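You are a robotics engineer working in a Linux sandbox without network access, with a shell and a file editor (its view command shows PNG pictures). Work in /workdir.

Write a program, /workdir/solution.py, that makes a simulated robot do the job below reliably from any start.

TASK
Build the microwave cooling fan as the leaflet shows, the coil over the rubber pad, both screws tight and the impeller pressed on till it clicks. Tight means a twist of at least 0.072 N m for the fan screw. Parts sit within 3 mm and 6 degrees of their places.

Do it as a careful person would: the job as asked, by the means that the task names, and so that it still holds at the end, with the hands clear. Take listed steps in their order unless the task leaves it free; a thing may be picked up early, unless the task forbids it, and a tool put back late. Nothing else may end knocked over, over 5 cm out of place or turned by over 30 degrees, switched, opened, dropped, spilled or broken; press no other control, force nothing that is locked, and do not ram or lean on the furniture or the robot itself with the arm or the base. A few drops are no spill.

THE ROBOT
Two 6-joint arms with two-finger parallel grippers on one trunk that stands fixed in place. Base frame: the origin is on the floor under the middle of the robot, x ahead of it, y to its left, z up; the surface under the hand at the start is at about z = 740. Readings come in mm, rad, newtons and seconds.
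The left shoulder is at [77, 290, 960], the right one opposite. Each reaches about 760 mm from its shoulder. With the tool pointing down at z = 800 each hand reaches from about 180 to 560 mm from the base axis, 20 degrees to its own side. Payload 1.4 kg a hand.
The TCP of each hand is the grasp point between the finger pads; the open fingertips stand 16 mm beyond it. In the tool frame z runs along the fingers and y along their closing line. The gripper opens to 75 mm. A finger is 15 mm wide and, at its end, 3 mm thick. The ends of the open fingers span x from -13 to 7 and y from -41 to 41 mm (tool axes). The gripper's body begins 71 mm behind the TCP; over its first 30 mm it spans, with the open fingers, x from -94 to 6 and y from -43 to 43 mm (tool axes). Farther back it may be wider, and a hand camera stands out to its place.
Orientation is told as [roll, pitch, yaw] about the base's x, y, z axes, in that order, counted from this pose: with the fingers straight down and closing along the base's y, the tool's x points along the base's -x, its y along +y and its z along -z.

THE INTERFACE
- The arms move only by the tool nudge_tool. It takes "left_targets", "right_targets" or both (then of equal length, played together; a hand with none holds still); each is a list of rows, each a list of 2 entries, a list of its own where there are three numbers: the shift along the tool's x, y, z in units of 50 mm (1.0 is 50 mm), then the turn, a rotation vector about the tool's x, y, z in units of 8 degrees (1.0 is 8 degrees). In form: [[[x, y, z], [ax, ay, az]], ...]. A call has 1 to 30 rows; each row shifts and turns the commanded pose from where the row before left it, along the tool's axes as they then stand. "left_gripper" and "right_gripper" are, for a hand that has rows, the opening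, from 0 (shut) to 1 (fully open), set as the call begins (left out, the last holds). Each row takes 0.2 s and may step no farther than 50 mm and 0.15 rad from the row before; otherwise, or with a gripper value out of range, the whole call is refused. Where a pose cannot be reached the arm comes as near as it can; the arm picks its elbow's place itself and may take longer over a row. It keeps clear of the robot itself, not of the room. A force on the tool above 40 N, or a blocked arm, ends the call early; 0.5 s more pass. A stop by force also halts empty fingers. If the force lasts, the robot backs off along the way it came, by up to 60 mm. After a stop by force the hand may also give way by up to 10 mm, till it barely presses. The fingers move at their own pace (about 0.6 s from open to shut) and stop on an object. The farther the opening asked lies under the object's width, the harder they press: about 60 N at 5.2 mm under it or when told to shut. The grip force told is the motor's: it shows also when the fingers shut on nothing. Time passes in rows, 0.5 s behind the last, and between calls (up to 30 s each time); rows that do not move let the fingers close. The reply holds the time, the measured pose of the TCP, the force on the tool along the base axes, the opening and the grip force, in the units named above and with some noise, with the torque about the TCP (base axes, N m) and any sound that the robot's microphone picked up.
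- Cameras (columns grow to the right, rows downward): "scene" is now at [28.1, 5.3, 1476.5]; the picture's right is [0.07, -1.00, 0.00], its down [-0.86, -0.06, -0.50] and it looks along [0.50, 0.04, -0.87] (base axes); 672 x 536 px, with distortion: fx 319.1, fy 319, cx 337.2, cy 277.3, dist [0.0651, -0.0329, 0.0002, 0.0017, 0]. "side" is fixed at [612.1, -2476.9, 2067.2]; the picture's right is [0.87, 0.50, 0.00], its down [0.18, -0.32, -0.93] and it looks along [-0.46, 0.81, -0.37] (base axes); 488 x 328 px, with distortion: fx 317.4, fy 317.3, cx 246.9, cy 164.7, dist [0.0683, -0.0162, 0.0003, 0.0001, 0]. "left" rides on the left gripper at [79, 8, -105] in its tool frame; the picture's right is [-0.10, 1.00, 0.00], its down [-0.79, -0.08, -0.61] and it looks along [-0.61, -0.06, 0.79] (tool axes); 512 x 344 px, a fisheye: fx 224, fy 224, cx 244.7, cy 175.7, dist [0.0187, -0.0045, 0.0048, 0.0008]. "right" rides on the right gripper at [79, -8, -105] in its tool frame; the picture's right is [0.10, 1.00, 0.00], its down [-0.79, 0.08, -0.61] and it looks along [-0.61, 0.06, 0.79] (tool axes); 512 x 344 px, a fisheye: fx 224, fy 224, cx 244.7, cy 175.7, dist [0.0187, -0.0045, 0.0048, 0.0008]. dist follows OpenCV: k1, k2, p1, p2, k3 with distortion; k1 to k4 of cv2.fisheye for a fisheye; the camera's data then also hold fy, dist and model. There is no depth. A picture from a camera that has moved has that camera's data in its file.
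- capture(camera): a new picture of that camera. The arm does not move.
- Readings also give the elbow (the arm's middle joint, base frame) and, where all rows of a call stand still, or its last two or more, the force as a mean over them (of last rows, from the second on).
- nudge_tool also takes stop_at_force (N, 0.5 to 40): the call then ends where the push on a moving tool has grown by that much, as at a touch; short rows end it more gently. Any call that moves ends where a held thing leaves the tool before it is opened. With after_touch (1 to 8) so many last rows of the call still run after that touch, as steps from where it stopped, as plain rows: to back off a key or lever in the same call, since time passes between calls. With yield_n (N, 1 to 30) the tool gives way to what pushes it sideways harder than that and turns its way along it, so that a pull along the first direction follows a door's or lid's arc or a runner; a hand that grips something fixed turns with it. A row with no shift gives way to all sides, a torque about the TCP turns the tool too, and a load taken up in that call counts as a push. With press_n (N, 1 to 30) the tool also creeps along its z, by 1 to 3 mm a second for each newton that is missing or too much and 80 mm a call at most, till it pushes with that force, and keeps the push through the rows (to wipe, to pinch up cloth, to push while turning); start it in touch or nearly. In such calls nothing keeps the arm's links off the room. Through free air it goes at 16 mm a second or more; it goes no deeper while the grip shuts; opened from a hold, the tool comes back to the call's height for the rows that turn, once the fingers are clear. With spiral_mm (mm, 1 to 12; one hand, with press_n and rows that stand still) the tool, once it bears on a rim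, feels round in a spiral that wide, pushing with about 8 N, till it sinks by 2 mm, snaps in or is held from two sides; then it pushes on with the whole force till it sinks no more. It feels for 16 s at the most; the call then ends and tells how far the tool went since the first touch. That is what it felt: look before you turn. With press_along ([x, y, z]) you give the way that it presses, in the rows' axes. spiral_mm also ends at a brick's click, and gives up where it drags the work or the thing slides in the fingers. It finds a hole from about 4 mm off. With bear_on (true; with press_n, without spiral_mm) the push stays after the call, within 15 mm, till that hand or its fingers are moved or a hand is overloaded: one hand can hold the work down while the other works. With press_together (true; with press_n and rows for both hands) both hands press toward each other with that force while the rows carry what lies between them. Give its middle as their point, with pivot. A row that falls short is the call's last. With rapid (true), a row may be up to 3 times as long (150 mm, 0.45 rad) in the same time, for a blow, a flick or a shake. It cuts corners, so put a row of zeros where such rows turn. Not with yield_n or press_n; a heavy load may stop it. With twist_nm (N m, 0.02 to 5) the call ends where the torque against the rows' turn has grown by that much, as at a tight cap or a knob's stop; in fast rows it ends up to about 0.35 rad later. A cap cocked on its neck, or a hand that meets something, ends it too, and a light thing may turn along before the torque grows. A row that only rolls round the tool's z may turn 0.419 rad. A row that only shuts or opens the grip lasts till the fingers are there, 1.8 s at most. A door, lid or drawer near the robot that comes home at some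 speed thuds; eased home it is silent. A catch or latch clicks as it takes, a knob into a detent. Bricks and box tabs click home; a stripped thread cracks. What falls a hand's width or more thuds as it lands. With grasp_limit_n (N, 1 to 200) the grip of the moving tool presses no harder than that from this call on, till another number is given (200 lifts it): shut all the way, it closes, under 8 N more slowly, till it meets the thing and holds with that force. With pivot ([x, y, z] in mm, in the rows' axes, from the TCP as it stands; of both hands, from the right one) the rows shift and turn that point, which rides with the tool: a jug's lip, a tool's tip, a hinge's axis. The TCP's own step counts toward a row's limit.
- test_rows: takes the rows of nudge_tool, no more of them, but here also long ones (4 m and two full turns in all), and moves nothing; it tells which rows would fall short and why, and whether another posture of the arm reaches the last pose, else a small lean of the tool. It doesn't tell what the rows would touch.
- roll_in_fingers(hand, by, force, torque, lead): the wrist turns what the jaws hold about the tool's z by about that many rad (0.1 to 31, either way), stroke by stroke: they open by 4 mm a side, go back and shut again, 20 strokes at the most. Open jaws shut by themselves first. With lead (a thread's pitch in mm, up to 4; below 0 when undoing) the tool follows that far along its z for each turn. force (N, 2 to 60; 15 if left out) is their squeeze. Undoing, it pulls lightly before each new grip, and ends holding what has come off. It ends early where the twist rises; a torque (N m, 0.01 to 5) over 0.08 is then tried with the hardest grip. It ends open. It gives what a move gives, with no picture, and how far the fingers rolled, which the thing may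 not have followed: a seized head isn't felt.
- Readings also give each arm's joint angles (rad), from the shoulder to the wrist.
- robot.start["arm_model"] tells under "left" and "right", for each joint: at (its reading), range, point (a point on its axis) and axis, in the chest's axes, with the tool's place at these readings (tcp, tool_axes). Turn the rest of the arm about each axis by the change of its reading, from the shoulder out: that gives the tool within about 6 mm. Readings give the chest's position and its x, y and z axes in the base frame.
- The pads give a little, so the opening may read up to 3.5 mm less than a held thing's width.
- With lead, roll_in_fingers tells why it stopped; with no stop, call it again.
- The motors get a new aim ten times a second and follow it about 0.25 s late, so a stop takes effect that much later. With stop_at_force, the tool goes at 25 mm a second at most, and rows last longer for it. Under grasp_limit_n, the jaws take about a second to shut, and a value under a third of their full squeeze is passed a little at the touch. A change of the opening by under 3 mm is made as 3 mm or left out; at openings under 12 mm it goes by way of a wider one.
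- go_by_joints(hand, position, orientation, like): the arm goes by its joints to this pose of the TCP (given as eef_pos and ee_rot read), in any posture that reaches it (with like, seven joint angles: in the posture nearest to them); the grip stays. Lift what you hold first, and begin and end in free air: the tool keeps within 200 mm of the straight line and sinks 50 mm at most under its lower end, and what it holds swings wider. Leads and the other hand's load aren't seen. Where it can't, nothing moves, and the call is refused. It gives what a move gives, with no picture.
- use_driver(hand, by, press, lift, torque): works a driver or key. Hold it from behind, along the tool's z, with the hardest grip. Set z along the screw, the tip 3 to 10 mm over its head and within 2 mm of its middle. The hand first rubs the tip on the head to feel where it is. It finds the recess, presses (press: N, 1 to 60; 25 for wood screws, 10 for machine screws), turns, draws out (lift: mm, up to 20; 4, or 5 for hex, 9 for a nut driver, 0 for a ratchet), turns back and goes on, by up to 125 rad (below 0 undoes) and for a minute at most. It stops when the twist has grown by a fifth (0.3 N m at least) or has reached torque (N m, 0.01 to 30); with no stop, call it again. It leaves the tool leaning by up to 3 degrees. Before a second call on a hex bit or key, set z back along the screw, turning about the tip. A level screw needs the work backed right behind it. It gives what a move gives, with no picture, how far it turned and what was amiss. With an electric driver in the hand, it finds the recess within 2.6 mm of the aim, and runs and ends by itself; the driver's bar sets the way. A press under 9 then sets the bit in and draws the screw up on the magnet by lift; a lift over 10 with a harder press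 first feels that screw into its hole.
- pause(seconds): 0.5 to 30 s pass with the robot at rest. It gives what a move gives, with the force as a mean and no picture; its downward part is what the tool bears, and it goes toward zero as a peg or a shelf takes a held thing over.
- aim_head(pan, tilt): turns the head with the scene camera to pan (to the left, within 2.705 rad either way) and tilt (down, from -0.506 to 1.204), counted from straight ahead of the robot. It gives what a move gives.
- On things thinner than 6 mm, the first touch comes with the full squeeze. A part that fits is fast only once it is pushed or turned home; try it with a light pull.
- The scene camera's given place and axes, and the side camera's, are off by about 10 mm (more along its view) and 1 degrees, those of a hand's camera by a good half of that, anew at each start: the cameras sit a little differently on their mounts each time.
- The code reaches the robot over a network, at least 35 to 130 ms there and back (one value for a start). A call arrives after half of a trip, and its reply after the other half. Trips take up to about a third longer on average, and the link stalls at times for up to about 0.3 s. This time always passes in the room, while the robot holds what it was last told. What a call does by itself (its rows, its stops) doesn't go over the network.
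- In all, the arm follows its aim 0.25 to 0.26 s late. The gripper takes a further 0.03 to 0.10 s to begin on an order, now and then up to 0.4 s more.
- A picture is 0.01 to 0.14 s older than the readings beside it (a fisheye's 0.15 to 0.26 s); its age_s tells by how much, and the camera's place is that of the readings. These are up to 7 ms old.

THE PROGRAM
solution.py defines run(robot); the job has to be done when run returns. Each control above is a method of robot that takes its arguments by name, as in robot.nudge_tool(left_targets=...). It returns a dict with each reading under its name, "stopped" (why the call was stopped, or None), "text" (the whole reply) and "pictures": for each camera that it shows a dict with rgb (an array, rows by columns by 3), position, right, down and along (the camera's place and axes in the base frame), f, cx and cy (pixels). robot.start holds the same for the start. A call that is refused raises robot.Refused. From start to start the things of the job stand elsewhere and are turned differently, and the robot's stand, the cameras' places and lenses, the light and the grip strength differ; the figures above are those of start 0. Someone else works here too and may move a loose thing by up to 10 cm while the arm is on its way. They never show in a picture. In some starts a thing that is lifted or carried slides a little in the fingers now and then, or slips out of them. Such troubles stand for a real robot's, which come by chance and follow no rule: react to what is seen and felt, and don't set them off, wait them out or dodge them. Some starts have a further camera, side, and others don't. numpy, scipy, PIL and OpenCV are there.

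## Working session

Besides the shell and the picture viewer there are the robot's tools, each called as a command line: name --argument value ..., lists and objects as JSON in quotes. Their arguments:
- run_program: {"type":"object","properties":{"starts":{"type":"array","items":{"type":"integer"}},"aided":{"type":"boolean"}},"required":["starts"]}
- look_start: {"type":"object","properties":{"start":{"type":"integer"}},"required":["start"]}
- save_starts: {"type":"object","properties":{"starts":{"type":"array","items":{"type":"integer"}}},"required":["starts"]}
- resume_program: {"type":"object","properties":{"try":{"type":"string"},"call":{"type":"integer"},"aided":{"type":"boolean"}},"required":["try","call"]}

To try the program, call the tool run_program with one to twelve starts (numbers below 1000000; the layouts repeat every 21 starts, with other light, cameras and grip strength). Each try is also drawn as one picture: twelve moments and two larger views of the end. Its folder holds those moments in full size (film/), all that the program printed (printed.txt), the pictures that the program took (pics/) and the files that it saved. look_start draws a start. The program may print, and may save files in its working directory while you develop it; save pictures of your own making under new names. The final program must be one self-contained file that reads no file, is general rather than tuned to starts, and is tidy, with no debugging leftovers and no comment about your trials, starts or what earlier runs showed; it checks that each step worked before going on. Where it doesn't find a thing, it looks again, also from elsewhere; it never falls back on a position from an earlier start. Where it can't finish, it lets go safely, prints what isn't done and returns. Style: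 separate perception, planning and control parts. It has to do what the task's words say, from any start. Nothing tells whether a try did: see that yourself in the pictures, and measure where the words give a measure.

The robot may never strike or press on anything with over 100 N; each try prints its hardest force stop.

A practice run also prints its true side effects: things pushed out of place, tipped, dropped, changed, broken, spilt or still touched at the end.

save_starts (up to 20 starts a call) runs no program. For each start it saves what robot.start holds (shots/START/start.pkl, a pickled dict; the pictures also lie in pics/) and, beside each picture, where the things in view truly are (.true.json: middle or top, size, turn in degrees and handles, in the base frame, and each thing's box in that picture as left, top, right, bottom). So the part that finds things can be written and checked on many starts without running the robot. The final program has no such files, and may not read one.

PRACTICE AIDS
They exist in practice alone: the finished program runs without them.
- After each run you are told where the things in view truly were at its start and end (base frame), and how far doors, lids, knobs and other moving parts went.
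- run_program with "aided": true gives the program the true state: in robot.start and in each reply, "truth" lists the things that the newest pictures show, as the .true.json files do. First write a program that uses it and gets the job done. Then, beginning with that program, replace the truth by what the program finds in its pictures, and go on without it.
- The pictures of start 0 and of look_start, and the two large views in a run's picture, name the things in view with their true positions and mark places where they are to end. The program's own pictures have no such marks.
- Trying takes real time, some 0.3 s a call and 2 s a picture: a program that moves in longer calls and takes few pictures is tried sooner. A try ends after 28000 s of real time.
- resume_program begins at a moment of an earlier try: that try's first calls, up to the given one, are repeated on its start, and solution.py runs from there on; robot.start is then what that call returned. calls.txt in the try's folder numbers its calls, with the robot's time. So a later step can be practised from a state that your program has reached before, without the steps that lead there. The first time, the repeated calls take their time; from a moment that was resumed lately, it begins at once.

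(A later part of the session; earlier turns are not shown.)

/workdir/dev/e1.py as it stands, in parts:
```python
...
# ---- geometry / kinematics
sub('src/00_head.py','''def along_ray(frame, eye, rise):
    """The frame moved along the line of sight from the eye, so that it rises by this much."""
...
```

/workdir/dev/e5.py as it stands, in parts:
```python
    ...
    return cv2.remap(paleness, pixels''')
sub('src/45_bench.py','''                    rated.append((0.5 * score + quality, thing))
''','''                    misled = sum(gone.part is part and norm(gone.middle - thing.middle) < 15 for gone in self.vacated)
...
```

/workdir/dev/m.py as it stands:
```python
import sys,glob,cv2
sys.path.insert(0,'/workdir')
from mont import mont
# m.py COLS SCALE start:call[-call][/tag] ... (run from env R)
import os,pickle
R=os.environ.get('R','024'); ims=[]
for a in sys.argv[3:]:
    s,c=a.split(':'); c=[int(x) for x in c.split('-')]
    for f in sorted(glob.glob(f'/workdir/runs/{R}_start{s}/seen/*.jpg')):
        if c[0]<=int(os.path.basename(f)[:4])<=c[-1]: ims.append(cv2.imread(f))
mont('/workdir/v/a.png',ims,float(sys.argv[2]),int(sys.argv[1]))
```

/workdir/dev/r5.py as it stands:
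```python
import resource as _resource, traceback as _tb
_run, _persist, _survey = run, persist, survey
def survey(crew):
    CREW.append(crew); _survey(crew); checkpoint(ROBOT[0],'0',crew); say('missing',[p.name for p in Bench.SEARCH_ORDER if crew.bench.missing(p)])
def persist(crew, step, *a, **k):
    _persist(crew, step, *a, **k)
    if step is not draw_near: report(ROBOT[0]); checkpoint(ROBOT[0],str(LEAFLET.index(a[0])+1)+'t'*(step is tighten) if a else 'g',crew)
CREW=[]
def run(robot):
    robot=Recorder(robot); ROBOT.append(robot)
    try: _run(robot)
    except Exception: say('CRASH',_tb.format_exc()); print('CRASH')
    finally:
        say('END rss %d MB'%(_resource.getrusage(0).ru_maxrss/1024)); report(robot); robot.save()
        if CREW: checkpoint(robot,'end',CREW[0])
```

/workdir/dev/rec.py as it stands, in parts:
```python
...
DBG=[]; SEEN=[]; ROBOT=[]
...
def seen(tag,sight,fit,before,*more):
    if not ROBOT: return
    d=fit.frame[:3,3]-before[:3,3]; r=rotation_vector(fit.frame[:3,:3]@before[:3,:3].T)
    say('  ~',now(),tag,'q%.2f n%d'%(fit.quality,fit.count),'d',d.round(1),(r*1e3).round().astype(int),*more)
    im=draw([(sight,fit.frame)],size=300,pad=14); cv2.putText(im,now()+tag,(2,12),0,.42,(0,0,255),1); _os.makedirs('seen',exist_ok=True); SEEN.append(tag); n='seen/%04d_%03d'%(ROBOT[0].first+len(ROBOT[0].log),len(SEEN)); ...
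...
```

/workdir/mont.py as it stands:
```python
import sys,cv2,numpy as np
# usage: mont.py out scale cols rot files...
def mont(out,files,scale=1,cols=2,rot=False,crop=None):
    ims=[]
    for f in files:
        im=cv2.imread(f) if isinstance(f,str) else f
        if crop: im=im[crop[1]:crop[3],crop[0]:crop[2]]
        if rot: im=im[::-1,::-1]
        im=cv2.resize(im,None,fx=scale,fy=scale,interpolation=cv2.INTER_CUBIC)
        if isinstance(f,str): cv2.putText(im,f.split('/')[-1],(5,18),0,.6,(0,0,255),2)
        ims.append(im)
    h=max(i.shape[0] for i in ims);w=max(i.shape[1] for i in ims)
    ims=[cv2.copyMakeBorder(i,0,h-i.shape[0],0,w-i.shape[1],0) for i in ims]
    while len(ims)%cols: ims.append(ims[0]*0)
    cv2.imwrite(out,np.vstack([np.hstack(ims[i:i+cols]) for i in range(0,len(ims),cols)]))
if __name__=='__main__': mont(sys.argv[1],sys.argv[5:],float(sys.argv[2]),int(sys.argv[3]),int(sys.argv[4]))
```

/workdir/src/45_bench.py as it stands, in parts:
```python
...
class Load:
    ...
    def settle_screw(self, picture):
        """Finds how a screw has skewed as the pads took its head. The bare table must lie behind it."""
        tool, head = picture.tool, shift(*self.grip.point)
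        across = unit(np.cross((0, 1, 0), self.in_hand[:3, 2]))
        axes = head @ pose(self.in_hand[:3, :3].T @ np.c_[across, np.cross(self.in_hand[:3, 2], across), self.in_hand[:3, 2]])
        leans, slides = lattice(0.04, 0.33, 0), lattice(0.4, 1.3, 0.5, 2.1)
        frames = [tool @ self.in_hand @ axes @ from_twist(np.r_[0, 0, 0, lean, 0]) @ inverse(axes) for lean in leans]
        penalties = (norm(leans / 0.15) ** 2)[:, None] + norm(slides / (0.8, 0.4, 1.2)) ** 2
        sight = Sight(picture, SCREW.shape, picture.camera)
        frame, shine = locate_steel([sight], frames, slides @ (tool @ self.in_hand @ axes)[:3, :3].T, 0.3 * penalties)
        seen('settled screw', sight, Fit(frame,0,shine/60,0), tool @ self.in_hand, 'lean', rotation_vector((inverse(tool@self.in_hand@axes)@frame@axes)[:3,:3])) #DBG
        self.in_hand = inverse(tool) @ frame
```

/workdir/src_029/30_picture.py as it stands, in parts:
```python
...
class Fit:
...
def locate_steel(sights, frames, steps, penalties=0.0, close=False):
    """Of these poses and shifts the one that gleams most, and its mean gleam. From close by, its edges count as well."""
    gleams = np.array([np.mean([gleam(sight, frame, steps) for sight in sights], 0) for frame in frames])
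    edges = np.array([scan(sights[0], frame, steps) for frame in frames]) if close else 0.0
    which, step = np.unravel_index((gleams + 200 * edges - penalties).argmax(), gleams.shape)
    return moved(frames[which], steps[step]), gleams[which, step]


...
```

resume_program --try "029_start354" --call 288 --aided true

```text
start 354: the program ran to its end; ended at 597 s after 52 calls; force stops 0; side effects: none; picture: runs/030_start354/film.png
truly, at the start (base frame, mm): fan base middle [545.0, 25.0, 776.0], turned -179.0 degrees; rubber grommet middle [622.0, 241.0, 745.0], turned -59.0 degrees; brass spacer middle [302.0, 235.0, 745.0], turned -171.0 degrees; rubber grommet middle [302.0, 187.0, 745.0], turned -136.0 degrees; brass spacer middle [396.0, 59.0, 745.0], turned 83.0 degrees; brass spacer middle [387.0, 150.0, 745.0], turned -84.0 degrees; flat bearing bridge middle [322.0, 299.0, 744.0], turned -60.0 degrees; fan rotor middle [440.0, 127.0, 781.0], turned -130.0 degrees; fan stator middle [419.0, 253.0, 754.0], turned 72.0 degrees; blue bearing bridge middle [319.0, 120.0, 746.0], turned 167.0 degrees; thrust collar middle [442.0, 15.0, 745.0], turned -124.0 degrees; fan impeller middle [321.0, -101.0, 753.0], turned 8.0 degrees; fan screw block middle [442.0, -150.0, 748.0], turned -90.0 degrees; green screwdriver middle [507.0, -262.0, 755.0], turned -19.0 degrees; rotor block middle [552.0, 240.0, 749.0], turned -90.0 degrees; stator rest middle [496.0, 360.0, 745.0], turned -90.0 degrees
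truly, at the end (base frame, mm): fan base middle [541.0, 115.0, 776.0], turned 128.0 degrees; rubber grommet middle [529.0, 134.0, 757.0], turned -123.0 degrees; brass spacer middle [493.0, -155.0, 745.0], turned -63.0 degrees; rubber grommet middle [557.0, 99.0, 757.0], turned -20.0 degrees; brass spacer middle [557.0, 99.0, 775.0], turned 117.0 degrees; brass spacer middle [529.0, 135.0, 775.0], turned -97.0 degrees; flat bearing bridge middle [543.0, 117.0, 766.0], turned -52.0 degrees; fan rotor middle [543.0, 117.0, 799.0], turned 102.0 degrees; fan stator middle [419.0, 253.0, 754.0], turned 72.0 degrees; blue bearing bridge middle [319.0, 120.0, 746.0], turned 167.0 degrees; thrust collar middle [442.0, 15.0, 745.0], turned -124.0 degrees; fan impeller middle [321.0, -101.0, 753.0], turned 8.0 degrees; fan screw middle [533.0, -102.0, 743.0], turned 92.0 degrees; fan screw middle [446.0, -52.0, 744.0], turned 127.0 degrees; rotor block middle [552.0, 240.0, 749.0], turned -90.0 degrees; leaflet middle [788.0, 150.0, 873.0], turned -83.0 degrees
Trouble: the rotor is not where it was.
```

```bash
cd /workdir && cut -c1-170 runs/030_start354/say.txt | grep -v wrist | head -60; rm -f v/a.png; R=030 python dev/m.py 5 0.8 354:289-345
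```

```text
[288] PLAN rotor left  cost 1.3 [450.31 116.79 781.15] tilt 0.50 0.50 J6 -1.3 -0.7 bend 1.39 0.91 grip 6 askew -0.00
  ~ [291] resight rotor q0.13 n225 d [-4.7 -0.5 -0.6] [ 0 -1  0] colour 0.25
  ~ [291] resight rotor q0.15 n227 d [ 2.1 15.3 -0.4] [3 2 0] colour 0.13
[291] TROUBLE the rotor is not where it was
   truth: base [541.0, 115.0, 776.0] 128.0 0 grommet(22 -2 17 y109 t0) grommet(-22 -3 17 y-148 t0) spacer(-22 -3 35 y-11 t0) spacer(22 -2 35 y136 t0) bridge(0 -3 26 y-180
[299] PLAN rotor left relay rotor cost 2.9 [419.   173.26 753.22] tilt 0.70 0.87 J6 0.3 -1.3 bend 2.28 1.35 grip 6 askew -0.00
  ~ [301] resight rotor q0.48 n210 d [ 2.   0.7 -1.5] [-1 -1 40] colour 0.74
     land [302] [-4.95  3.15 -4.54] bend 2.30
     land [304] [ 4.57 -3.76  3.09] bend 2.28
     land [306] [-4.86  1.01 -3.2 ] bend 2.30
  ~ [307] resight rotor q0.46 n183 d [ 1.8 -2.1 -1.2] [-2 -3 -1] colour 0.77
    [310] in hand error [ 0.59 -0.64 -1.72]
    [311] closed 4.8 52.8 N [-45.3   -0.    48.92]
    [312] lifted 4.8 53.0 N 
  ~ [314] held rotor q0.40 n79 d [ 1.3 -0.1  0.9] [ 0 26  0]  [-44.03  -0.08  49.81]
[318] PLAN rotor left  cost 1.4 [361.85  16.85 780.75] tilt 0.50 0.50 J6 0.9 -0.7 bend 1.66 0.91 grip 6 askew -0.00
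  ~ [320] resight rotor q0.62 n223 d [-2.3 -3.4 -2. ] [1 3 0] colour 0.47
     land [321] [ 0.1   0.91 -1.93] bend 1.67
  ~ [322] resight rotor q0.57 n232 d [-0.2 -3.7 -2.4] [-5  1  0] colour 0.45
    [322] in hand error [-0.71  0.31 -1.7 ]
    [323] closed 5.0 52.8 N [27.64  0.   63.18]
    [324] lifted 5.0 53.4 N 
  ~ [326] held rotor q0.50 n172 d [-1.8 -0.2  1.9] [  3 -43  -1]  [25.87 -0.23 65.13]
  ~ [326] base q0.72 n238 d [ 0.1 -1.7 -2.9] [ 4  2 -6]
  ~ [326] built flat bridge q0.51 n102 d [-0.1  0.1 -0. ] [0 0 7] colour 0.64
    [326] look: off entry [ 1.45 -0.84 63.41] turn [15. 45.  7.] open 5.0 
     land [327] [ 0.57  0.35 -4.58] bend 0.75
     land [329] [-2.86  0.35 -2.77] bend 0.77
  ~ [330] held rotor q0.44 n172 d [-0.6  0.1  0.2] [ -1 -10   1]  [25.28 -0.13 65.33]
  ~ [330] base q0.70 n250 d [ 0.9  2.7 -2.4] [-3  1  5]
  ~ [330] built flat bridge q0.46 n88 d [-0.1 -0.  -0. ] [ 0  0 -6] colour 0.49
    [330] look: off entry [-1.59  3.91  2.13] turn [ 1.  2. -6.] open 5.0 
    [332] trim miss 0.31 probe 0.0
    [333] dip depth -1.0 [-0.38 -0.19]
    [334] rub depth 10.9 [-1.44  0.07]
  ~ [335] held rotor q0.33 n172 d [-0.4  0.   0.4] [ 0 -9  0]  [24.91 -0.09 65.76]
  ~ [335] base q0.70 n242 d [ 0.2  0.2 -1.4] [ 0  1 -4]
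  ~ [335] built flat bridge q0.57 n65 d [ 0.   0.2 -0. ] [0 0 5] colour 0.59
    [335] look: off entry [ -2.14   0.6  -12.05] turn [-10.   3. -26.] open 5.0 
    [336] seat [-1.8   1.29  0.23] [-3.6, 1.4, 2.9]
    [336] let go at [-1.8   1.29  0.23]
  ~ [340] base q0.71 n252 d [-0.6 -1.6 -2.3] [ 0 -2  2]
  ~ [340] built rotor q0.59 n185 d [-0. -0. -0.] [0 0 0] colour 0.96
   truth: base [541.0, 115.0, 776.0] 128.0 0 grommet(22 -2 17 y109 t0) grommet(-22 -3 17 y-148 t0) spacer(-22 -3 35 y-11 t0) spacer(23 -3 35 y135 t0) bridge(0 -3 26 y-180
cand rotor 0.65 0.32 [430.65 161.95 780.72] lean 0.0 [-0. -0.]
cand rotor 0.23 0.19 [404.03 176.79 780.75] lean 0.0 [-0. -0.]
cand rotor 0.17 0.18 [446.15 154.59 780.76] lean 0.0 [ 0. -0.]
cand rotor 0.77 0.50 [415.89 175.59 753.09] lean 1.6 [-0.85  0.52]
cand rotor 0.43 0.23 [416.51 172.71 753.38] lean 1.6 [ 0.85 -0.53]
cand rotor 0.32 0.19 [440.36 161.77 753.4 ] lean 1.6 [-0.89  0.46]
cand rotor 0.22 0.20 [381.66 193.08 753.4 ] lean 1.6 [ 0.88 -0.47]
cand rotor 0.15 0.18 [416.13 164.12 753.39] lean 1.6 [0.78 0.62]
cand rotor 0.14 0.16 [436.32 145.09 753.36] lean 1.6 [-0.28  0.96]
CHECKPOINT end call 340 t 597.0 cpu 5
```

View /workdir/v/a.png

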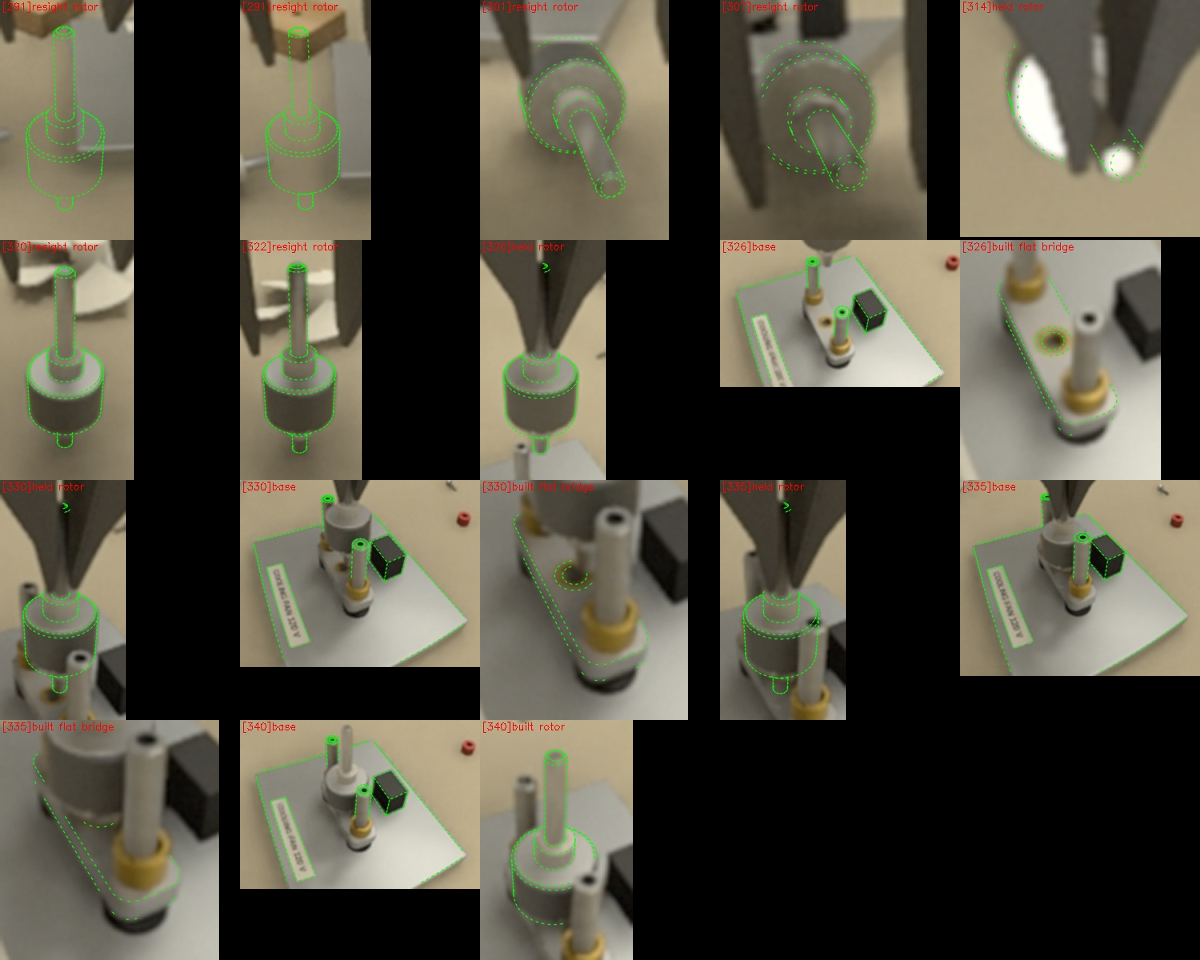

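```bash
cd /workdir && cat > clean.sh <<'E'
#!/bin/bash
cat src/*.py | grep -v '#DBG' > ${1:-solution.py}
E
chmod +x clean.sh; ./clean.sh store/clean.py; cat > dev/lint.py <<'E'
import ast,sys,builtins,re,symtable
src=open(sys.argv[1]).read(); tree=ast.parse(src)
top=symtable.symtable(src,'x','exec')
defined={s.get_name() for s in top.get_symbols() if s.is_assigned() or s.is_imported() or s.is_namespace()}|set(dir(builtins))
def walk(t):
    for s in t.get_symbols():
        if s.is_global() and s.is_referenced() and s.get_name() not in defined: print('UNDEFINED',s.get_name(),'in',t.get_name())
    for c in t.get_children(): walk(c)
walk(top)
loads={n.id for n in ast.walk(tree) if isinstance(n,ast.Name) and isinstance(n.ctx,ast.Load)}
attrs={n.attr for n in ast.walk(tree) if isinstance(n,ast.Attribute) and isinstance(n.ctx,ast.Load)}
for n in sorted(defined-set(dir(builtins))-loads): print('unused global',n)
for c in [n for n in ast.walk(tree) if isinstance(n,ast.ClassDef)]:
    names={n.name for n in c.body if isinstance(n,ast.FunctionDef)}|{x.id for n in c.body if isinstance(n,(ast.Assign,ast.AnnAssign)) for x in ast.walk(n) if isinstance(x,ast.Name) and isinstance(x.ctx,ast.Store)}
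    names|={n.attr for n in ast.walk(c) if isinstance(n,ast.Attribute) and isinstance(n.ctx,ast.Store)}
    for n in sorted(names-attrs-loads):
        if not n.startswith('__'): print('unused member',c.name,n)
for f in [n for n in ast.walk(tree) if isinstance(n,ast.FunctionDef)]:
    st={n.id for n in ast.walk(f) if isinstance(n,ast.Name) and isinstance(n.ctx,ast.Store)}|{a.arg for a in f.args.args}
    ld={n.id for n in ast.walk(f) if isinstance(n,ast.Name) and isinstance(n.ctx,ast.Load)}|{n.target.id for n in ast.walk(f) if isinstance(n,ast.AugAssign) and isinstance(n.target,ast.Name)}
    for n in st-ld-{'_','self','cls'}: print('unused local',f.name,n)
stored={n.attr for n in ast.walk(tree) if isinstance(n,ast.Attribute) and isinstance(n.ctx,ast.Store)}
members=stored|{n.name for n in ast.walk(tree) if isinstance(n,ast.FunctionDef)}|{x.id for c in ast.walk(tree) if isinstance(c,ast.ClassDef) for n in c.body if isinstance(n,(ast.Assign,ast.AnnAssign)) for x in ast.walk(n) if isinstance(x,ast.Name)}
own={n.attr for n in ast.walk(tree) if isinstance(n,ast.Attribute) and isinstance(n.value,ast.Name) and n.value.id in('self','arm','bench','crew','thing','load','grasp','picture','sight','slot','part')}
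print('unknown attributes',own-members)
print('longest',max(map(len,src.split('\n'))),'lines',src.count('\n'),'over130',sum(len(l)>130 for l in src.split('\n')))
print('triple blank',len(re.findall(r'\n\n\n\n',src)))
E
python dev/lint.py store/clean.py; cat src/20_shapes.py src/30_picture.py src/40_calib.py | grep -v '#DBG'
```

```text
UNDEFINED self in top
unused global run
unused member Colour blueness
unused member Colour brightness
unused member Colour redness
unused local settle_screw shine
unknown attributes set()
longest 142 lines 3070 over130 7
triple blank 1

# ======================================================================
# Shapes
# ======================================================================

class Shape:
    """A rigid thing as a camera or a finger meets it: sampled edges and solid pieces."""

    def __init__(self, spacing=2.0):
        self.spacing = spacing
        self.points = np.empty((0, 3))
        self.tangents = np.empty((0, 3))
        self.blocks = []
        self.cylinders = []
        self.hulls = []

    def _add_edge(self, points, tangents):
        self.points = np.vstack([self.points, points])
        self.tangents = np.vstack([self.tangents, np.broadcast_to(tangents, points.shape)])

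    def line(self, *corners):
        corners = np.array(corners, float)
        for start, end in zip(corners, corners[1:]):
            self._add_edge(between(start, end, self.spacing), unit(end - start))
        return self

    def circle(self, x, y, z, radius, arc=(0, 2 * np.pi)):
        angles = between(*np.array(arc)[:, None], min(self.spacing / radius, 0.5))[:, 0]
        across = np.c_[np.cos(angles), np.sin(angles), 0 * angles]
        self._add_edge(radius * across + (x, y, z), np.cross(UP, across))
        return self

    def rectangle(self, xs, ys, z, rounding=0.0):
        (x0, x1), (y0, y1), r = xs, ys, rounding
        for y in ys:
            self.line((x0 + r, y, z), (x1 - r, y, z))
        for x in xs:
            self.line((x, y0 + r, z), (x, y1 - r, z))
        return self

    def block(self, corners):
        """A convex solid without edges of its own."""
        self.blocks.append(np.unique(ConvexHull(corners).equations.round(6), axis=0))
        self.hulls.append(np.array(corners, float))
        return self

    def box(self, xs, ys, zs, rounding=0.0):
        self.block(list(itertools.product(xs, ys, zs)))
        self.rectangle(xs, ys, zs[0], rounding).rectangle(xs, ys, zs[1], rounding)
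        if not rounding:
            for x, y in itertools.product(xs, ys):
                self.line((x, y, zs[0]), (x, y, zs[1]))
        return self

    def cylinder(self, x, y, zs, radius, hole=0.0):
        self.cylinders.append((x, y, *zs, radius))
        self.hulls.append(np.array([(x + radius * np.cos(a), y + radius * np.sin(a), z) for a in np.arange(12) * np.pi / 6 for z in zs]))
        self.circle(x, y, zs[0], radius).circle(x, y, zs[1], radius)
        return self.circle(x, y, zs[1], hole) if hole else self

    def edges(self, eye):
        """Points and tangents of all edges, with the cylinders' outlines as seen from the eye."""
        points = [self.points]
        for x, y, low, high, radius in self.cylinders:
            toward = eye[:2] - (x, y)
            spread = np.arccos(radius / max(norm(toward), 1.01 * radius))
            for angle in np.arctan2(toward[1], toward[0]) + np.array([-spread, spread]):
                side = (x + radius * np.cos(angle), y + radius * np.sin(angle))
                points.append(between(np.r_[side, low], np.r_[side, high], self.spacing))
        points = np.vstack(points)
        return points, np.vstack([self.tangents, np.tile(UP, (len(points) - len(self.points), 1))])

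    def hides(self, eye, points, grown=-0.15):
        """Which points a solid hides from the eye."""
        ways = eye - points
        ways[np.abs(ways) < 1e-9] = 1e-9
        hidden = np.zeros(len(points), bool)
        for planes in self.blocks:
            rate = ways @ planes[:, :3].T + 1e-12
            cross = (grown - planes[:, 3] - points @ planes[:, :3].T) / rate
            hidden |= np.where(rate < 0, cross, 0).max(1, initial=0) < np.where(rate > 0, cross, 1).min(1, initial=1)
        flat = (ways[:, :2] ** 2).sum(1)
        for x, y, low, high, radius in self.cylinders:
            offsets = points[:, :2] - (x, y)
            middle = -(offsets * ways[:, :2]).sum(1) / flat
            half = np.sqrt(np.maximum(middle ** 2 - ((offsets ** 2).sum(1) - (radius + grown) ** 2) / flat, 0))
            ends = np.sort((np.array([low - grown, high + grown]) - points[:, 2:]) / ways[:, 2:], axis=1)
            hidden |= (np.maximum(np.maximum(middle - half, ends[:, 0]), 0)
                       < np.minimum(np.minimum(middle + half, ends[:, 1]), 1))
        return hidden

    def distance(self, points):
        """A lower bound of each point's distance from the solids; below zero inside them."""
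        out = np.full(points.shape[:-1], np.inf)
        for planes in self.blocks:
            out = np.minimum(out, (points @ planes[:, :3].T + planes[:, 3]).max(-1))
        for x, y, low, high, radius in self.cylinders:
            along = np.maximum(low - points[..., 2], points[..., 2] - high)
            out = np.minimum(out, np.maximum(np.hypot(points[..., 0] - x, points[..., 1] - y) - radius, along))
        return out

    @cached_property
    def ball(self):
        """The middle and the radius of a ball that holds the shape."""
        middle = (self.points.min(0) + self.points.max(0)) / 2
        return middle, norm(self.points - middle).max()

    @cached_property
    def skin(self):
        """Points all over the solids' surfaces."""
        low, high = self.points.min(0), self.points.max(0)
        grid = lattice(1.25, *(high - low) / 2 + 1) + (low + high) / 2
        return grid[np.abs(self.distance(grid) + 0.3) < 0.7]

    @cached_property
    def facets(self):
        """Points and normals on the cylinders, one for each square mm."""
        out = []
        for x, y, low, high, radius in self.cylinders:
            for angle in np.linspace(0, 2 * np.pi, round(2 * np.pi * radius), endpoint=False):
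                u, v = np.cos(angle), np.sin(angle)
                out += [(x + radius * u, y + radius * v, z, u, v, 0) for z in np.arange(low + 0.5, high)]
            out += [(x + u, y + v, z, 0, 0, way) for u, v in lattice(1, radius, radius)
                    if np.hypot(u, v) < radius for z, way in ((low, -1), (high, 1))]
        return np.hsplit(np.array(out), 2)


def between(start, end, spacing):
    count = max(1, int(round(norm(end - start) / spacing)))
    return start + (np.arange(count)[:, None] + 0.5) / count * (end - start)


# ======================================================================
# Perception: pictures and edge fits
# ======================================================================

class Picture:
    """One picture of a hand's fisheye camera, with the arm's state when it was taken."""

    RIM = 246
    BORDER = 3
    TONE_STEPS = (0.02, 0.005, 0.005)

    def __init__(self, data, arm):
        self.arm, self.joints, self.opening = arm, arm.joints, arm.opening
        self._values = self._tool = None
        self.rgb = data["rgb"]
        self.size = np.array(self.rgb.shape[1::-1])
        self.focal = np.array([data["f"], data["fy"]])
        self.centre = np.array([data["cx"], data["cy"]])
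        self.distortion = np.r_[np.asarray(data["dist"])[::-1], 1.0]

    @property
    def tool(self):
        if self._values is not self.arm.calibration.values:
            self._values, self._tool = self.arm.calibration.values, self.arm.calibration.tool(self.joints)
        return self._tool

    @property
    def camera(self):
        return self.tool @ self.arm.calibration.mount

    @property
    @lru_cache(maxsize=10)
    def smooth(self):
        return cv2.GaussianBlur(self.rgb.astype(np.float32), (0, 0), 0.6)

    @property
    def coarse_rays(self):
        """The pixels of every fourth row and column, and their rays."""
        pixels = np.stack(np.meshgrid(*(np.arange(1.5, n, 4) for n in self.size)), -1)
        return pixels, self.rays(pixels)

    @cached_property
    def clear(self):
        """1 for the pixels that look past the hand, else 0."""
        (pixels, rays), mount = self.coarse_rays, self.arm.calibration.mount
        hidden = Hand.shape(round(self.opening)).hides(mount[:3, 3], apply(mount, 200 * rays.reshape(-1, 3)), 1.5)
        clear = self.inside(pixels) & ~hidden.reshape(pixels.shape[:2])
        return cv2.resize(clear.astype(np.uint8), self.size, interpolation=cv2.INTER_NEAREST)

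    @property
    def logarithms(self):
        """The logarithms of each pixel's brightness, red to green and blue to green."""
        return np.log(self.smooth + 6) @ np.float32([[1 / 3, 1, 0], [1 / 3, -1, -1], [1 / 3, 0, 1]])

    @property
    def on_bench(self):
        """Which of the coarse pixels look at the table's plane within the arms' reach."""
        camera = self.camera
        ways = self.coarse_rays[1] @ camera[:3, :3].T
        spots = camera[:3, 3] + ways * (TABLE_Z - camera[2, 3]) / np.minimum(ways[..., 2:], -1e-3)
        return (np.abs(spots[..., :2] - (480, 0)) < (260, 450)).all(-1) & (self.clear[2::4, 2::4] > 0)

    @cached_property
    def tones(self):
        """Brightness, redness and blueness against the bare table nearby, as three planes of bytes."""
        logarithms, on_bench, tint = self.logarithms, self.on_bench, self.arm.calibration.table_tint
        coarse = logarithms[2::4, 2::4]
        for _ in range(3):
            bare = (on_bench * np.exp(-(norm(coarse[..., 1:] - tint) / 0.035) ** 4)).astype(np.float32) + 1e-6
            tint = ((coarse[..., 1:] * bare[..., None]).sum((0, 1)) + 200 * tint) / (bare.sum() + 200)
        light = cv2.GaussianBlur(bare * coarse[..., 0], (0, 0), 5) + 0.01 * np.average(coarse[..., 0], weights=bare)
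        light = cv2.resize(light / (cv2.GaussianBlur(bare, (0, 0), 5) + 0.01), self.size)
        return [np.clip(128.5 + (logarithms[..., channel] - table) / step, 0, 255).astype(np.uint8)
                for channel, (table, step) in enumerate(zip((light, *tint), self.TONE_STEPS))]

    def share(self, colour):
        """How well each pixel has this colour, from 0 to 255."""
        shares = []
        for plane, (low, high), step in zip(self.tones, astuple(colour), self.TONE_STEPS):
            levels = np.arange(256) - 128
            table = np.clip(np.minimum(levels - low / step, high / step - levels) / 10 + 0.5, 0, 1)
            shares.append(cv2.LUT(plane, (255 * table).astype(np.uint8)))
        return np.minimum.reduce(shares)

    @lru_cache(maxsize=6)
    def paleness(self, close):
        """From -1 for the tint of the table round about to 1 for that of steel. From close by, dim steel counts too."""
        tint = np.clip(self.tones[2] - self.tones[1].astype(np.float32) + 128, 0, 255)
        tint -= np.clip(cv2.medianBlur(tint.astype(np.uint8), 41), 110, 146)
        level = np.clip(0.4 * cv2.dilate(cv2.blur(tint, (2, 2)) * self.clear, np.ones((25, 25))), 12 if close else 20, 20)
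        return np.clip((tint - level) / (0.8 * level), -1, 1) * self.clear

    def beside(self, things):
        """1 for the pixels that show neither the hand nor these things, else 0."""
        mask, back = self.clear.copy(), inverse(self.camera)
        for thing in things:
            for corners in thing.part.shape.hulls:
                points = apply(back @ thing.frame, corners)
                if points[:, 2].min() > 0:
                    outline = cv2.convexHull(np.rint(self.project(points)).astype(np.int32))
                    cv2.polylines(cv2.fillConvexPoly(mask, outline, 0), [outline], True, 0, 3)
        return mask

    @lru_cache(maxsize=6)
    def gradient(self, blur):
        soft = cv2.GaussianBlur(self.smooth, (0, 0), blur)
        return np.stack(np.gradient(soft, axis=(1, 0)), -1)

    def project(self, points):
        """Pixels of points given in the camera's frame."""
        off_axis = np.maximum(np.hypot(points[..., 0], points[..., 1]), 1e-9)
        angle = np.arctan2(off_axis, points[..., 2])
        scale = angle * np.polyval(self.distortion, angle ** 2) / off_axis
        return points[..., :2] * scale[..., None] * self.focal + self.centre

    def rays(self, pixels):
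        """Unit directions, in the camera's frame, in which pixels look."""
        flat = (np.asarray(pixels, float) - self.centre) / self.focal
        angle = bent = np.maximum(norm(flat), 1e-9)
        for _ in range(6):
            angle = bent / np.polyval(self.distortion, angle ** 2)
        return np.concatenate([flat * (np.sin(angle) / bent)[..., None], np.cos(angle)[..., None]], -1)

    def inside(self, pixels):
        return ((pixels > self.BORDER).all(-1) & (pixels < self.size - 1 - self.BORDER).all(-1)
                & (norm(pixels - self.centre) < self.RIM))

    def find_edges(self, pixels, normals, reach):
        """How far along each normal the nearest strong edge lies, and its contrast."""
        steps = np.arange(-reach - 1, reach + 1.01, 0.5)
        lines = (pixels[:, None] + steps[:, None] * normals[:, None]).astype(np.float32)
        profiles = cv2.remap(self.smooth, lines, None, cv2.INTER_CUBIC, borderMode=cv2.BORDER_REPLICATE)
        slopes, steps = norm(profiles[:, 2:] - profiles[:, :-2]), steps[2:-2]
        before, here, after = slopes[:, :-2], slopes[:, 1:-1], slopes[:, 2:]
        merit = np.sqrt(here) * np.exp(-(steps / reach) ** 2) * (here >= before) * (here > after)
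        best = np.arange(len(pixels)), merit.argmax(1)
        bend = np.minimum(before[best] - 2 * here[best] + after[best], -1e-6)
        contrast = here[best] * (merit[best] > 0)
        return steps[best[1]] + np.clip(0.25 * (before[best] - after[best]) / bend, -0.5, 0.5), contrast


@dataclass
class Sight:
    """A shape in a picture. The camera and the screens, which may hide it, share one frame."""

    picture: Picture
    shape: Shape
    camera: np.ndarray
    screens: list = field(default_factory=list)

    def edges(self, frame):
        """The visible edge points of the shape at this pose, with their pixels and normals."""
        to_camera = inverse(self.camera) @ frame
        eye = inverse(to_camera)[:3, 3]
        points, tangents = self.shape.edges(eye)
        pixels = self.picture.project(apply(to_camera, points))
        shown = self.picture.inside(pixels) & ~self.shape.hides(eye, points)
        for shape, place in self.screens:
            back = inverse(place)
            shown[shown] = ~shape.hides(apply(back, self.camera[:3, 3]), apply(back @ frame, points[shown]), 0.6)
        along = self.picture.project(apply(to_camera, points + 0.1 * tangents)) - pixels
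        return points[shown], pixels[shown], unit(along[shown])[:, ::-1] * (1, -1)

    def linearised(self, frame, reach):
        """How the edges move with a twist of the pose, how far off they are, and their weights."""
        points, pixels, normals = self.edges(frame)
        if not len(points):
            return np.empty((0, 6)), np.empty(0), np.empty(0)
        to_camera = inverse(self.camera) @ frame
        nearby = self.picture.project(apply(to_camera, points + 0.01 * np.eye(3)[:, None]))
        slopes = ((nearby - pixels) * normals).sum(-1).T / 0.01
        offsets, contrast = self.picture.find_edges(pixels, normals, reach)
        return np.c_[slopes, np.cross(points, slopes)], offsets, contrast ** 2 / (contrast ** 2 + 30)


@dataclass
class Fit:
    frame: np.ndarray
    covariance: np.ndarray
    quality: float
    count: int


def fit_pose(sights, frame, doubt, reaches=(4, 3, 2, 2, 1.5, 1.5), expected=None):
    """Moves a shape onto its edges. The doubt is the covariance of its twist away from the expected pose."""
    expected = frame if expected is None else expected
    prior = np.linalg.inv(doubt)
    for reach in reaches:
        slopes, offsets, strength = map(np.concatenate, zip(*(s.linearised(frame, reach) for s in sights)))
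        drift, step = to_twist(inverse(expected) @ frame), np.zeros(6)
        for tolerance in np.maximum(0.35, reach * np.array([0.5, 0.3, 0.22, 0.17])):
            weights = strength / (1 + ((offsets - slopes @ step) / tolerance) ** 2) ** 2 / (3 * tolerance ** 2)
            information = slopes.T @ (slopes * weights[:, None]) + prior
            step = np.linalg.solve(information, slopes.T @ (weights * offsets) - prior @ drift)
        frame = frame @ from_twist(step)
    agreement = strength * np.exp(-((offsets - slopes @ step) / 0.8) ** 2)
    return Fit(frame, np.linalg.inv(information), agreement.sum() / max(len(agreement), 8), len(agreement))


def scan(sight, frame, steps, blur=1.2):
    """How well the shape's edges lie on the picture's for each shift (in the camera's parent axes)."""
    points, _, normals = sight.edges(frame)
    if len(points) < 8:
        return np.zeros(len(steps))
    chosen = slice(None, None, 1 + len(points) // 160)
    back = inverse(sight.camera)
    spots = apply(back @ frame, points[chosen]) + (steps @ back[:3, :3].T)[:, None]
    pixels = np.clip(np.rint(sight.picture.project(spots)).astype(int), 0, sight.picture.size - 1)
    across = np.einsum("spcd,pd->spc", sight.picture.gradient(blur)[pixels[..., 1], pixels[..., 0]], normals[chosen])
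    contrast = norm(across) * blur
    return (contrast / (contrast + 6)).mean(1)


def locate(sights, frame, steps, doubt, turns=(np.eye(4),), reaches=(3, 2, 2, 1.5, 1.5)):
    """Fits a shape, beginning at whichever of the shifts and turns suits the pictures best."""
    starts = [frame @ turned for turned in turns]
    blur = 1.2 if len(steps) < 2 or norm(steps[1] - steps[0]) < 1.6 else 1.8
    scores = np.array([sum(scan(sight, start, steps, blur) for sight in sights) for start in starts])
    which, step = np.unravel_index(scores.argmax(), scores.shape)
    return fit_pose(sights, moved(starts[which], steps[step]), doubt, reaches)


def gleam(sight, frame, steps):
    """How much paleness (square mm) a steel shape explains, for each shift: it is pale where it mirrors what is above."""
    points, normals = sight.shape.facets
    eye, back = apply(inverse(frame), sight.camera[:3, 3]), inverse(sight.camera)
    ways = unit(eye - points)
    facing = (ways * normals).sum(1)
    upward = (2 * facing[:, None] * normals - ways) @ frame[2, :3]
    weights = np.maximum(facing, 0) * np.clip(0.5 + 2 * upward, 0, 1) * ~sight.shape.hides(eye, points)
    shown = weights >= 0.01 * weights.max()
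    pixels = sight.picture.project(apply(back @ frame, points[shown]) + (steps @ back[:3, :3].T)[:, None])
    paleness = sight.picture.paleness(bool(norm(eye) < 215))
    return cv2.remap(paleness, pixels.astype(np.float32), None, cv2.INTER_LINEAR) @ weights[shown]


def locate_steel(sights, frames, steps, penalties=0.0, close=False):
    """Of these poses and shifts the one that gleams most, and its mean gleam. From close by, its edges count as well."""
    gleams = np.array([np.mean([gleam(sight, frame, steps) for sight in sights], 0) for frame in frames])
    edges = np.array([scan(sights[0], frame, steps) for frame in frames]) if close else 0.0
    which, step = np.unravel_index((gleams + 200 * edges - penalties).argmax(), gleams.shape)
    return moved(frames[which], steps[step]), gleams[which, step]


def locate_screw(sights, screw, reach, angles=HEADINGS, close=False):
    """The pose of a lying screw, sought this far away and turned by these angles, and its gleam.

    What gleams on beyond its ends is something longer.
    """
    steps = lattice(1.0, reach, reach, 0)
    frame = locate_steel(sights, screw.frame @ screw.swung(angles), steps, 6 * close * norm(steps / reach) ** 2, close)[0]
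    frame, shine = locate_steel(sights, frame @ screw.swung(np.arange(-4, 5) * 0.045), lattice(0.25, 1, 1, 0), close=close)
    beyond = np.mean([gleam(sight, frame, np.outer((-17, 17), frame[:3, 2] * (1, 1, 0))) for sight in sights], 0)
    return frame, shine - 3 * max(beyond.max(), 0)


def gleam_around(sights, screw):
    """The most that gleams next to a supposed screw: little if it lies by itself, more if it is a bit of something else."""
    return max(np.mean([gleam(sight, frame, 17 * unit(frame[None, :3, 2] * (1, 1, 0))) for sight in sights])
               for frame in screw.frame @ screw.swung(HEADINGS))

# ======================================================================
# Perception: calibration
# ======================================================================

class Calibration:
    """Where the hand and its camera truly are for given readings."""

    OFFSET, FLEX, HAND, ROOT = slice(0, 6), slice(6, 12), slice(12, 18), slice(18, 24)
    USUAL = np.r_[np.zeros(6), 0, 0.0006, 0.001, 0.010, 0.015, 0, np.zeros(12)]
    SPREAD = np.r_[0.03, 0.02, 0.02, 0.04, 0.03, 0.06, 1e-6, 4e-4, 4e-4, 0.004, 0.004, 1e-6,
                   0.8, 0.6, 0.6, 0.004, 0.007, 0.004, 1.0, 1.0, 3.0, 0.004, 0.007, 1e-6]
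    JOINT_NOISE = 0.0013

    def __init__(self, kinematics, mount):
        self.kinematics, self.mount = kinematics, mount
        self.values = self.USUAL.copy()
        self.table_tint = None

    def _trunk(self, values):
        return shift(*self.kinematics.root) @ from_twist(values[self.ROOT]) @ shift(*-self.kinematics.root)

    def tool(self, q, values=None, torques=None):
        v = self.values if values is None else values
        torques = self.kinematics.gravity_torques(q) if torques is None else torques
        flange = self.kinematics.forward(q + v[self.OFFSET] + v[self.FLEX] * torques)
        return self._trunk(v) @ flange @ from_twist(v[self.HAND])

    def jacobian(self, q, point):
        """How a point of the hand and the hand's turn truly follow each reading."""
        v = self.values
        angles = q + v[self.OFFSET] + v[self.FLEX] * self.kinematics.gravity_torques(q)
        return self.kinematics.jacobian(angles, apply(inverse(self._trunk(v)), point))

    def joints(self, tools):
        """The readings that bring the hand to these poses, and their margins from the limits."""
        v = self.values
        q = self.kinematics.solve(inverse(self._trunk(v)) @ tools @ inverse(from_twist(v[self.HAND])))
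        read = q - v[self.OFFSET] - v[self.FLEX] * self.kinematics.gravity_torques(q)
        return read, np.where(self.kinematics.bend(q) > 1e-6, self.kinematics.margin(read), -1.0)

    def lower(self, by):
        """Notes that the hand is this much lower than was thought."""
        self.values = self.values - by * np.eye(len(self.values))[self.ROOT][2]

    def find_mount(self, pictures):
        """Places the camera on the hand by the outlines of the fingers."""
        sights = [Sight(p, Hand.shape(round(p.opening, 1)), self.mount) for p in pictures]
        steps = lattice(1.5, 16, 13, 20)
        best = steps[sum(scan(s, np.eye(4), steps) for s in sights).argmax()]
        fit = fit_pose(sights, shift(*best), spread(6, 0.006), expected=np.eye(4))
        if fit.quality < 0.5:
            raise Failed("the hand's camera does not show the fingers clearly")
        self.mount = inverse(fit.frame) @ self.mount

    def find_tint(self, pictures):
        """Takes the commonest tint on the bench for the table's, as this camera shows it."""
        tints = np.vstack([p.logarithms[2::4, 2::4, 1:][p.on_bench] for p in pictures])
        counts, *edges = np.histogram2d(*tints.T, bins=np.arange(-0.7, 0.7, 0.01))
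        peak = np.unravel_index(cv2.GaussianBlur(counts, (0, 0), 1.2).argmax(), counts.shape)
        self.table_tint = edges[0][list(peak)] + 0.005


@dataclass
class Sighting:
    """A thing's pose in a camera's frame, and the covariance of that pose."""

    picture: Picture
    thing: Thing
    seen: np.ndarray
    covariance: np.ndarray


def calibrate(sightings):
    """Fits the arms' errors, and the places of the sighted things on the table, to the sightings."""
    things = list(dict.fromkeys(s.thing for s in sightings))
    calibrations = list(dict.fromkeys(s.picture.arm.calibration for s in sightings))
    frames, count = np.array([thing.frame for thing in things]), 3 * len(things)

    def misfit_of(calibration):
        group = [s for s in sightings if s.picture.arm.calibration is calibration]
        index = [things.index(s.thing) for s in group]
        joints = np.array([s.picture.joints for s in group])
        torques = calibration.kinematics.gravity_torques(joints)
        seen = calibration.mount @ np.array([s.seen for s in group])
        jacobians = calibration.jacobian(joints, frames[index, :3, 3]) * Calibration.JOINT_NOISE
        local = np.array([np.kron(np.eye(2), frame[:3, :3].T) for frame in frames[index]]) @ jacobians
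        noise = np.array([s.covariance for s in group]) + local @ local.swapaxes(1, 2) + spread(0.3, 0.003)
        whiten = np.linalg.inv(np.linalg.cholesky(noise))

        def misfit(scaled, places):
            tools = calibration.tool(joints, Calibration.USUAL + scaled * Calibration.SPREAD, torques)
            error = inverse(places[index]) @ tools @ seen
            return (whiten @ np.c_[error[:, :3, 3], rotation_vector(error[:, :3, :3])][..., None]).ravel()
        return misfit

    def places_of(x):
        steps = x[:count].reshape(-1, 3)
        places = turn(2, steps[:, 2] / 100) @ frames
        places[:, :3, 3] = frames[:, :3, 3] + steps * (1, 1, 0)
        return places

    def residuals(x):
        places = places_of(x)
        errors = np.concatenate([f(scaled, places) for f, scaled in zip(misfits, np.split(x[count:], len(misfits)))])
        return np.r_[errors / (1 + (errors / 2.5) ** 2) ** 0.3, x[:count] / 100, x[count:]]

    misfits = [misfit_of(calibration) for calibration in calibrations]
    start = np.r_[np.zeros(count), np.concatenate([(c.values - c.USUAL) / c.SPREAD for c in calibrations])]
    solution = least_squares(residuals, start, method="lm", max_nfev=10 * len(start), ftol=1e-3).x
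    for calibration, scaled in zip(calibrations, np.split(solution[count:], len(calibrations))):
        calibration.values = Calibration.USUAL + scaled * Calibration.SPREAD
    for thing, place in zip(things, places_of(solution)):
        thing.frame = place
```

```bash
cd /workdir && python - <<'E'
from dev.ed import sub
sub('src/45_bench.py','''        frame, shine = locate_steel([sight], frames, slides @ (tool @ self.in_hand @ axes)[:3, :3].T, 0.3 * penalties)
        seen('settled screw', sight, Fit(frame,0,shine/60,0)''','''        frame = locate_steel([sight], frames, slides @ (tool @ self.in_hand @ axes)[:3, :3].T, 0.3 * penalties)[0]
        seen('settled screw', sight, Fit(frame,0,0,0)''')
s=open('src/00_head.py').read().rstrip('\n')+'\n\n'; open('src/00_head.py','w').write(s)
E
./clean.sh store/clean.py; python dev/lint.py store/clean.py; grep -n -B2 -A0 '^# =====' store/clean.py | grep -v '^--' | awk -F'[-:]' '{print}' | grep -c . ; python - <<'E'
import re
s=open('/workdir/store/clean.py').read()
for m in re.finditer(r'(\n+)(# =+\n# [^\n]*|class \w+|def \w+|@dataclass)',s):
    n=len(m[1]); prev=s[:m.start()].rsplit('\n',1)[-1]
    if n!=3 and not prev.startswith(('@','# ==')): print(n,repr(prev[:40]),repr(m[2][-40:]))
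for i,l in enumerate(s.split('\n'),1):
    if len(l)>130: print(i,len(l),l.strip()[:60])
E
cp -r src src_031; ./build.sh dev/rec.py dev/r5.py
```

```text
UNDEFINED self in top
unused global run
unused member Colour blueness
unused member Colour brightness
unused member Colour redness
unknown attributes set()
longest 142 lines 3069 over130 7
triple blank 1
70
2 '    return shift(*position) @ turn(2, ya' '===========================\n# Kinematics'
4 '        return torques' '===============================\n# Shapes'
2 '        return self.upright @ turn(2, an' '===\n# Perception: pictures and edge fits'
2 '               for frame in screw.frame ' '=====\n# Perception: the bench from above'
2 '    return Chart.CELL * cv2.distanceTran' '==============\n# Perception: calibration'
2 '        thing.frame = place' '========\n# Perception: what stands where'
2 '    return cheapest(plan_swing(arm, foot' '=====================\n# Control: the arm'
241 133 return np.minimum.reduce([np.minimum(q - self.limits[:, 0], 
320 137 self.hulls.append(np.array([(x + radius * np.cos(a), y + rad
1320 139 best = max((fit for _, fit in fits if fit.quality > self.GOO
1703 142 costs = 0.04 / np.maximum(margins, 0.025) + tilt ** 2 + (16 
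2267 134 return q + self.slack.lead(q, SHOULDER) + lowering + np.clip
2336 134 end = q + self.slack.lead(q, np.clip(yielding / self.slack.f
2484 133 shown += [bench.shows_built(picture, slot) for picture in se
```

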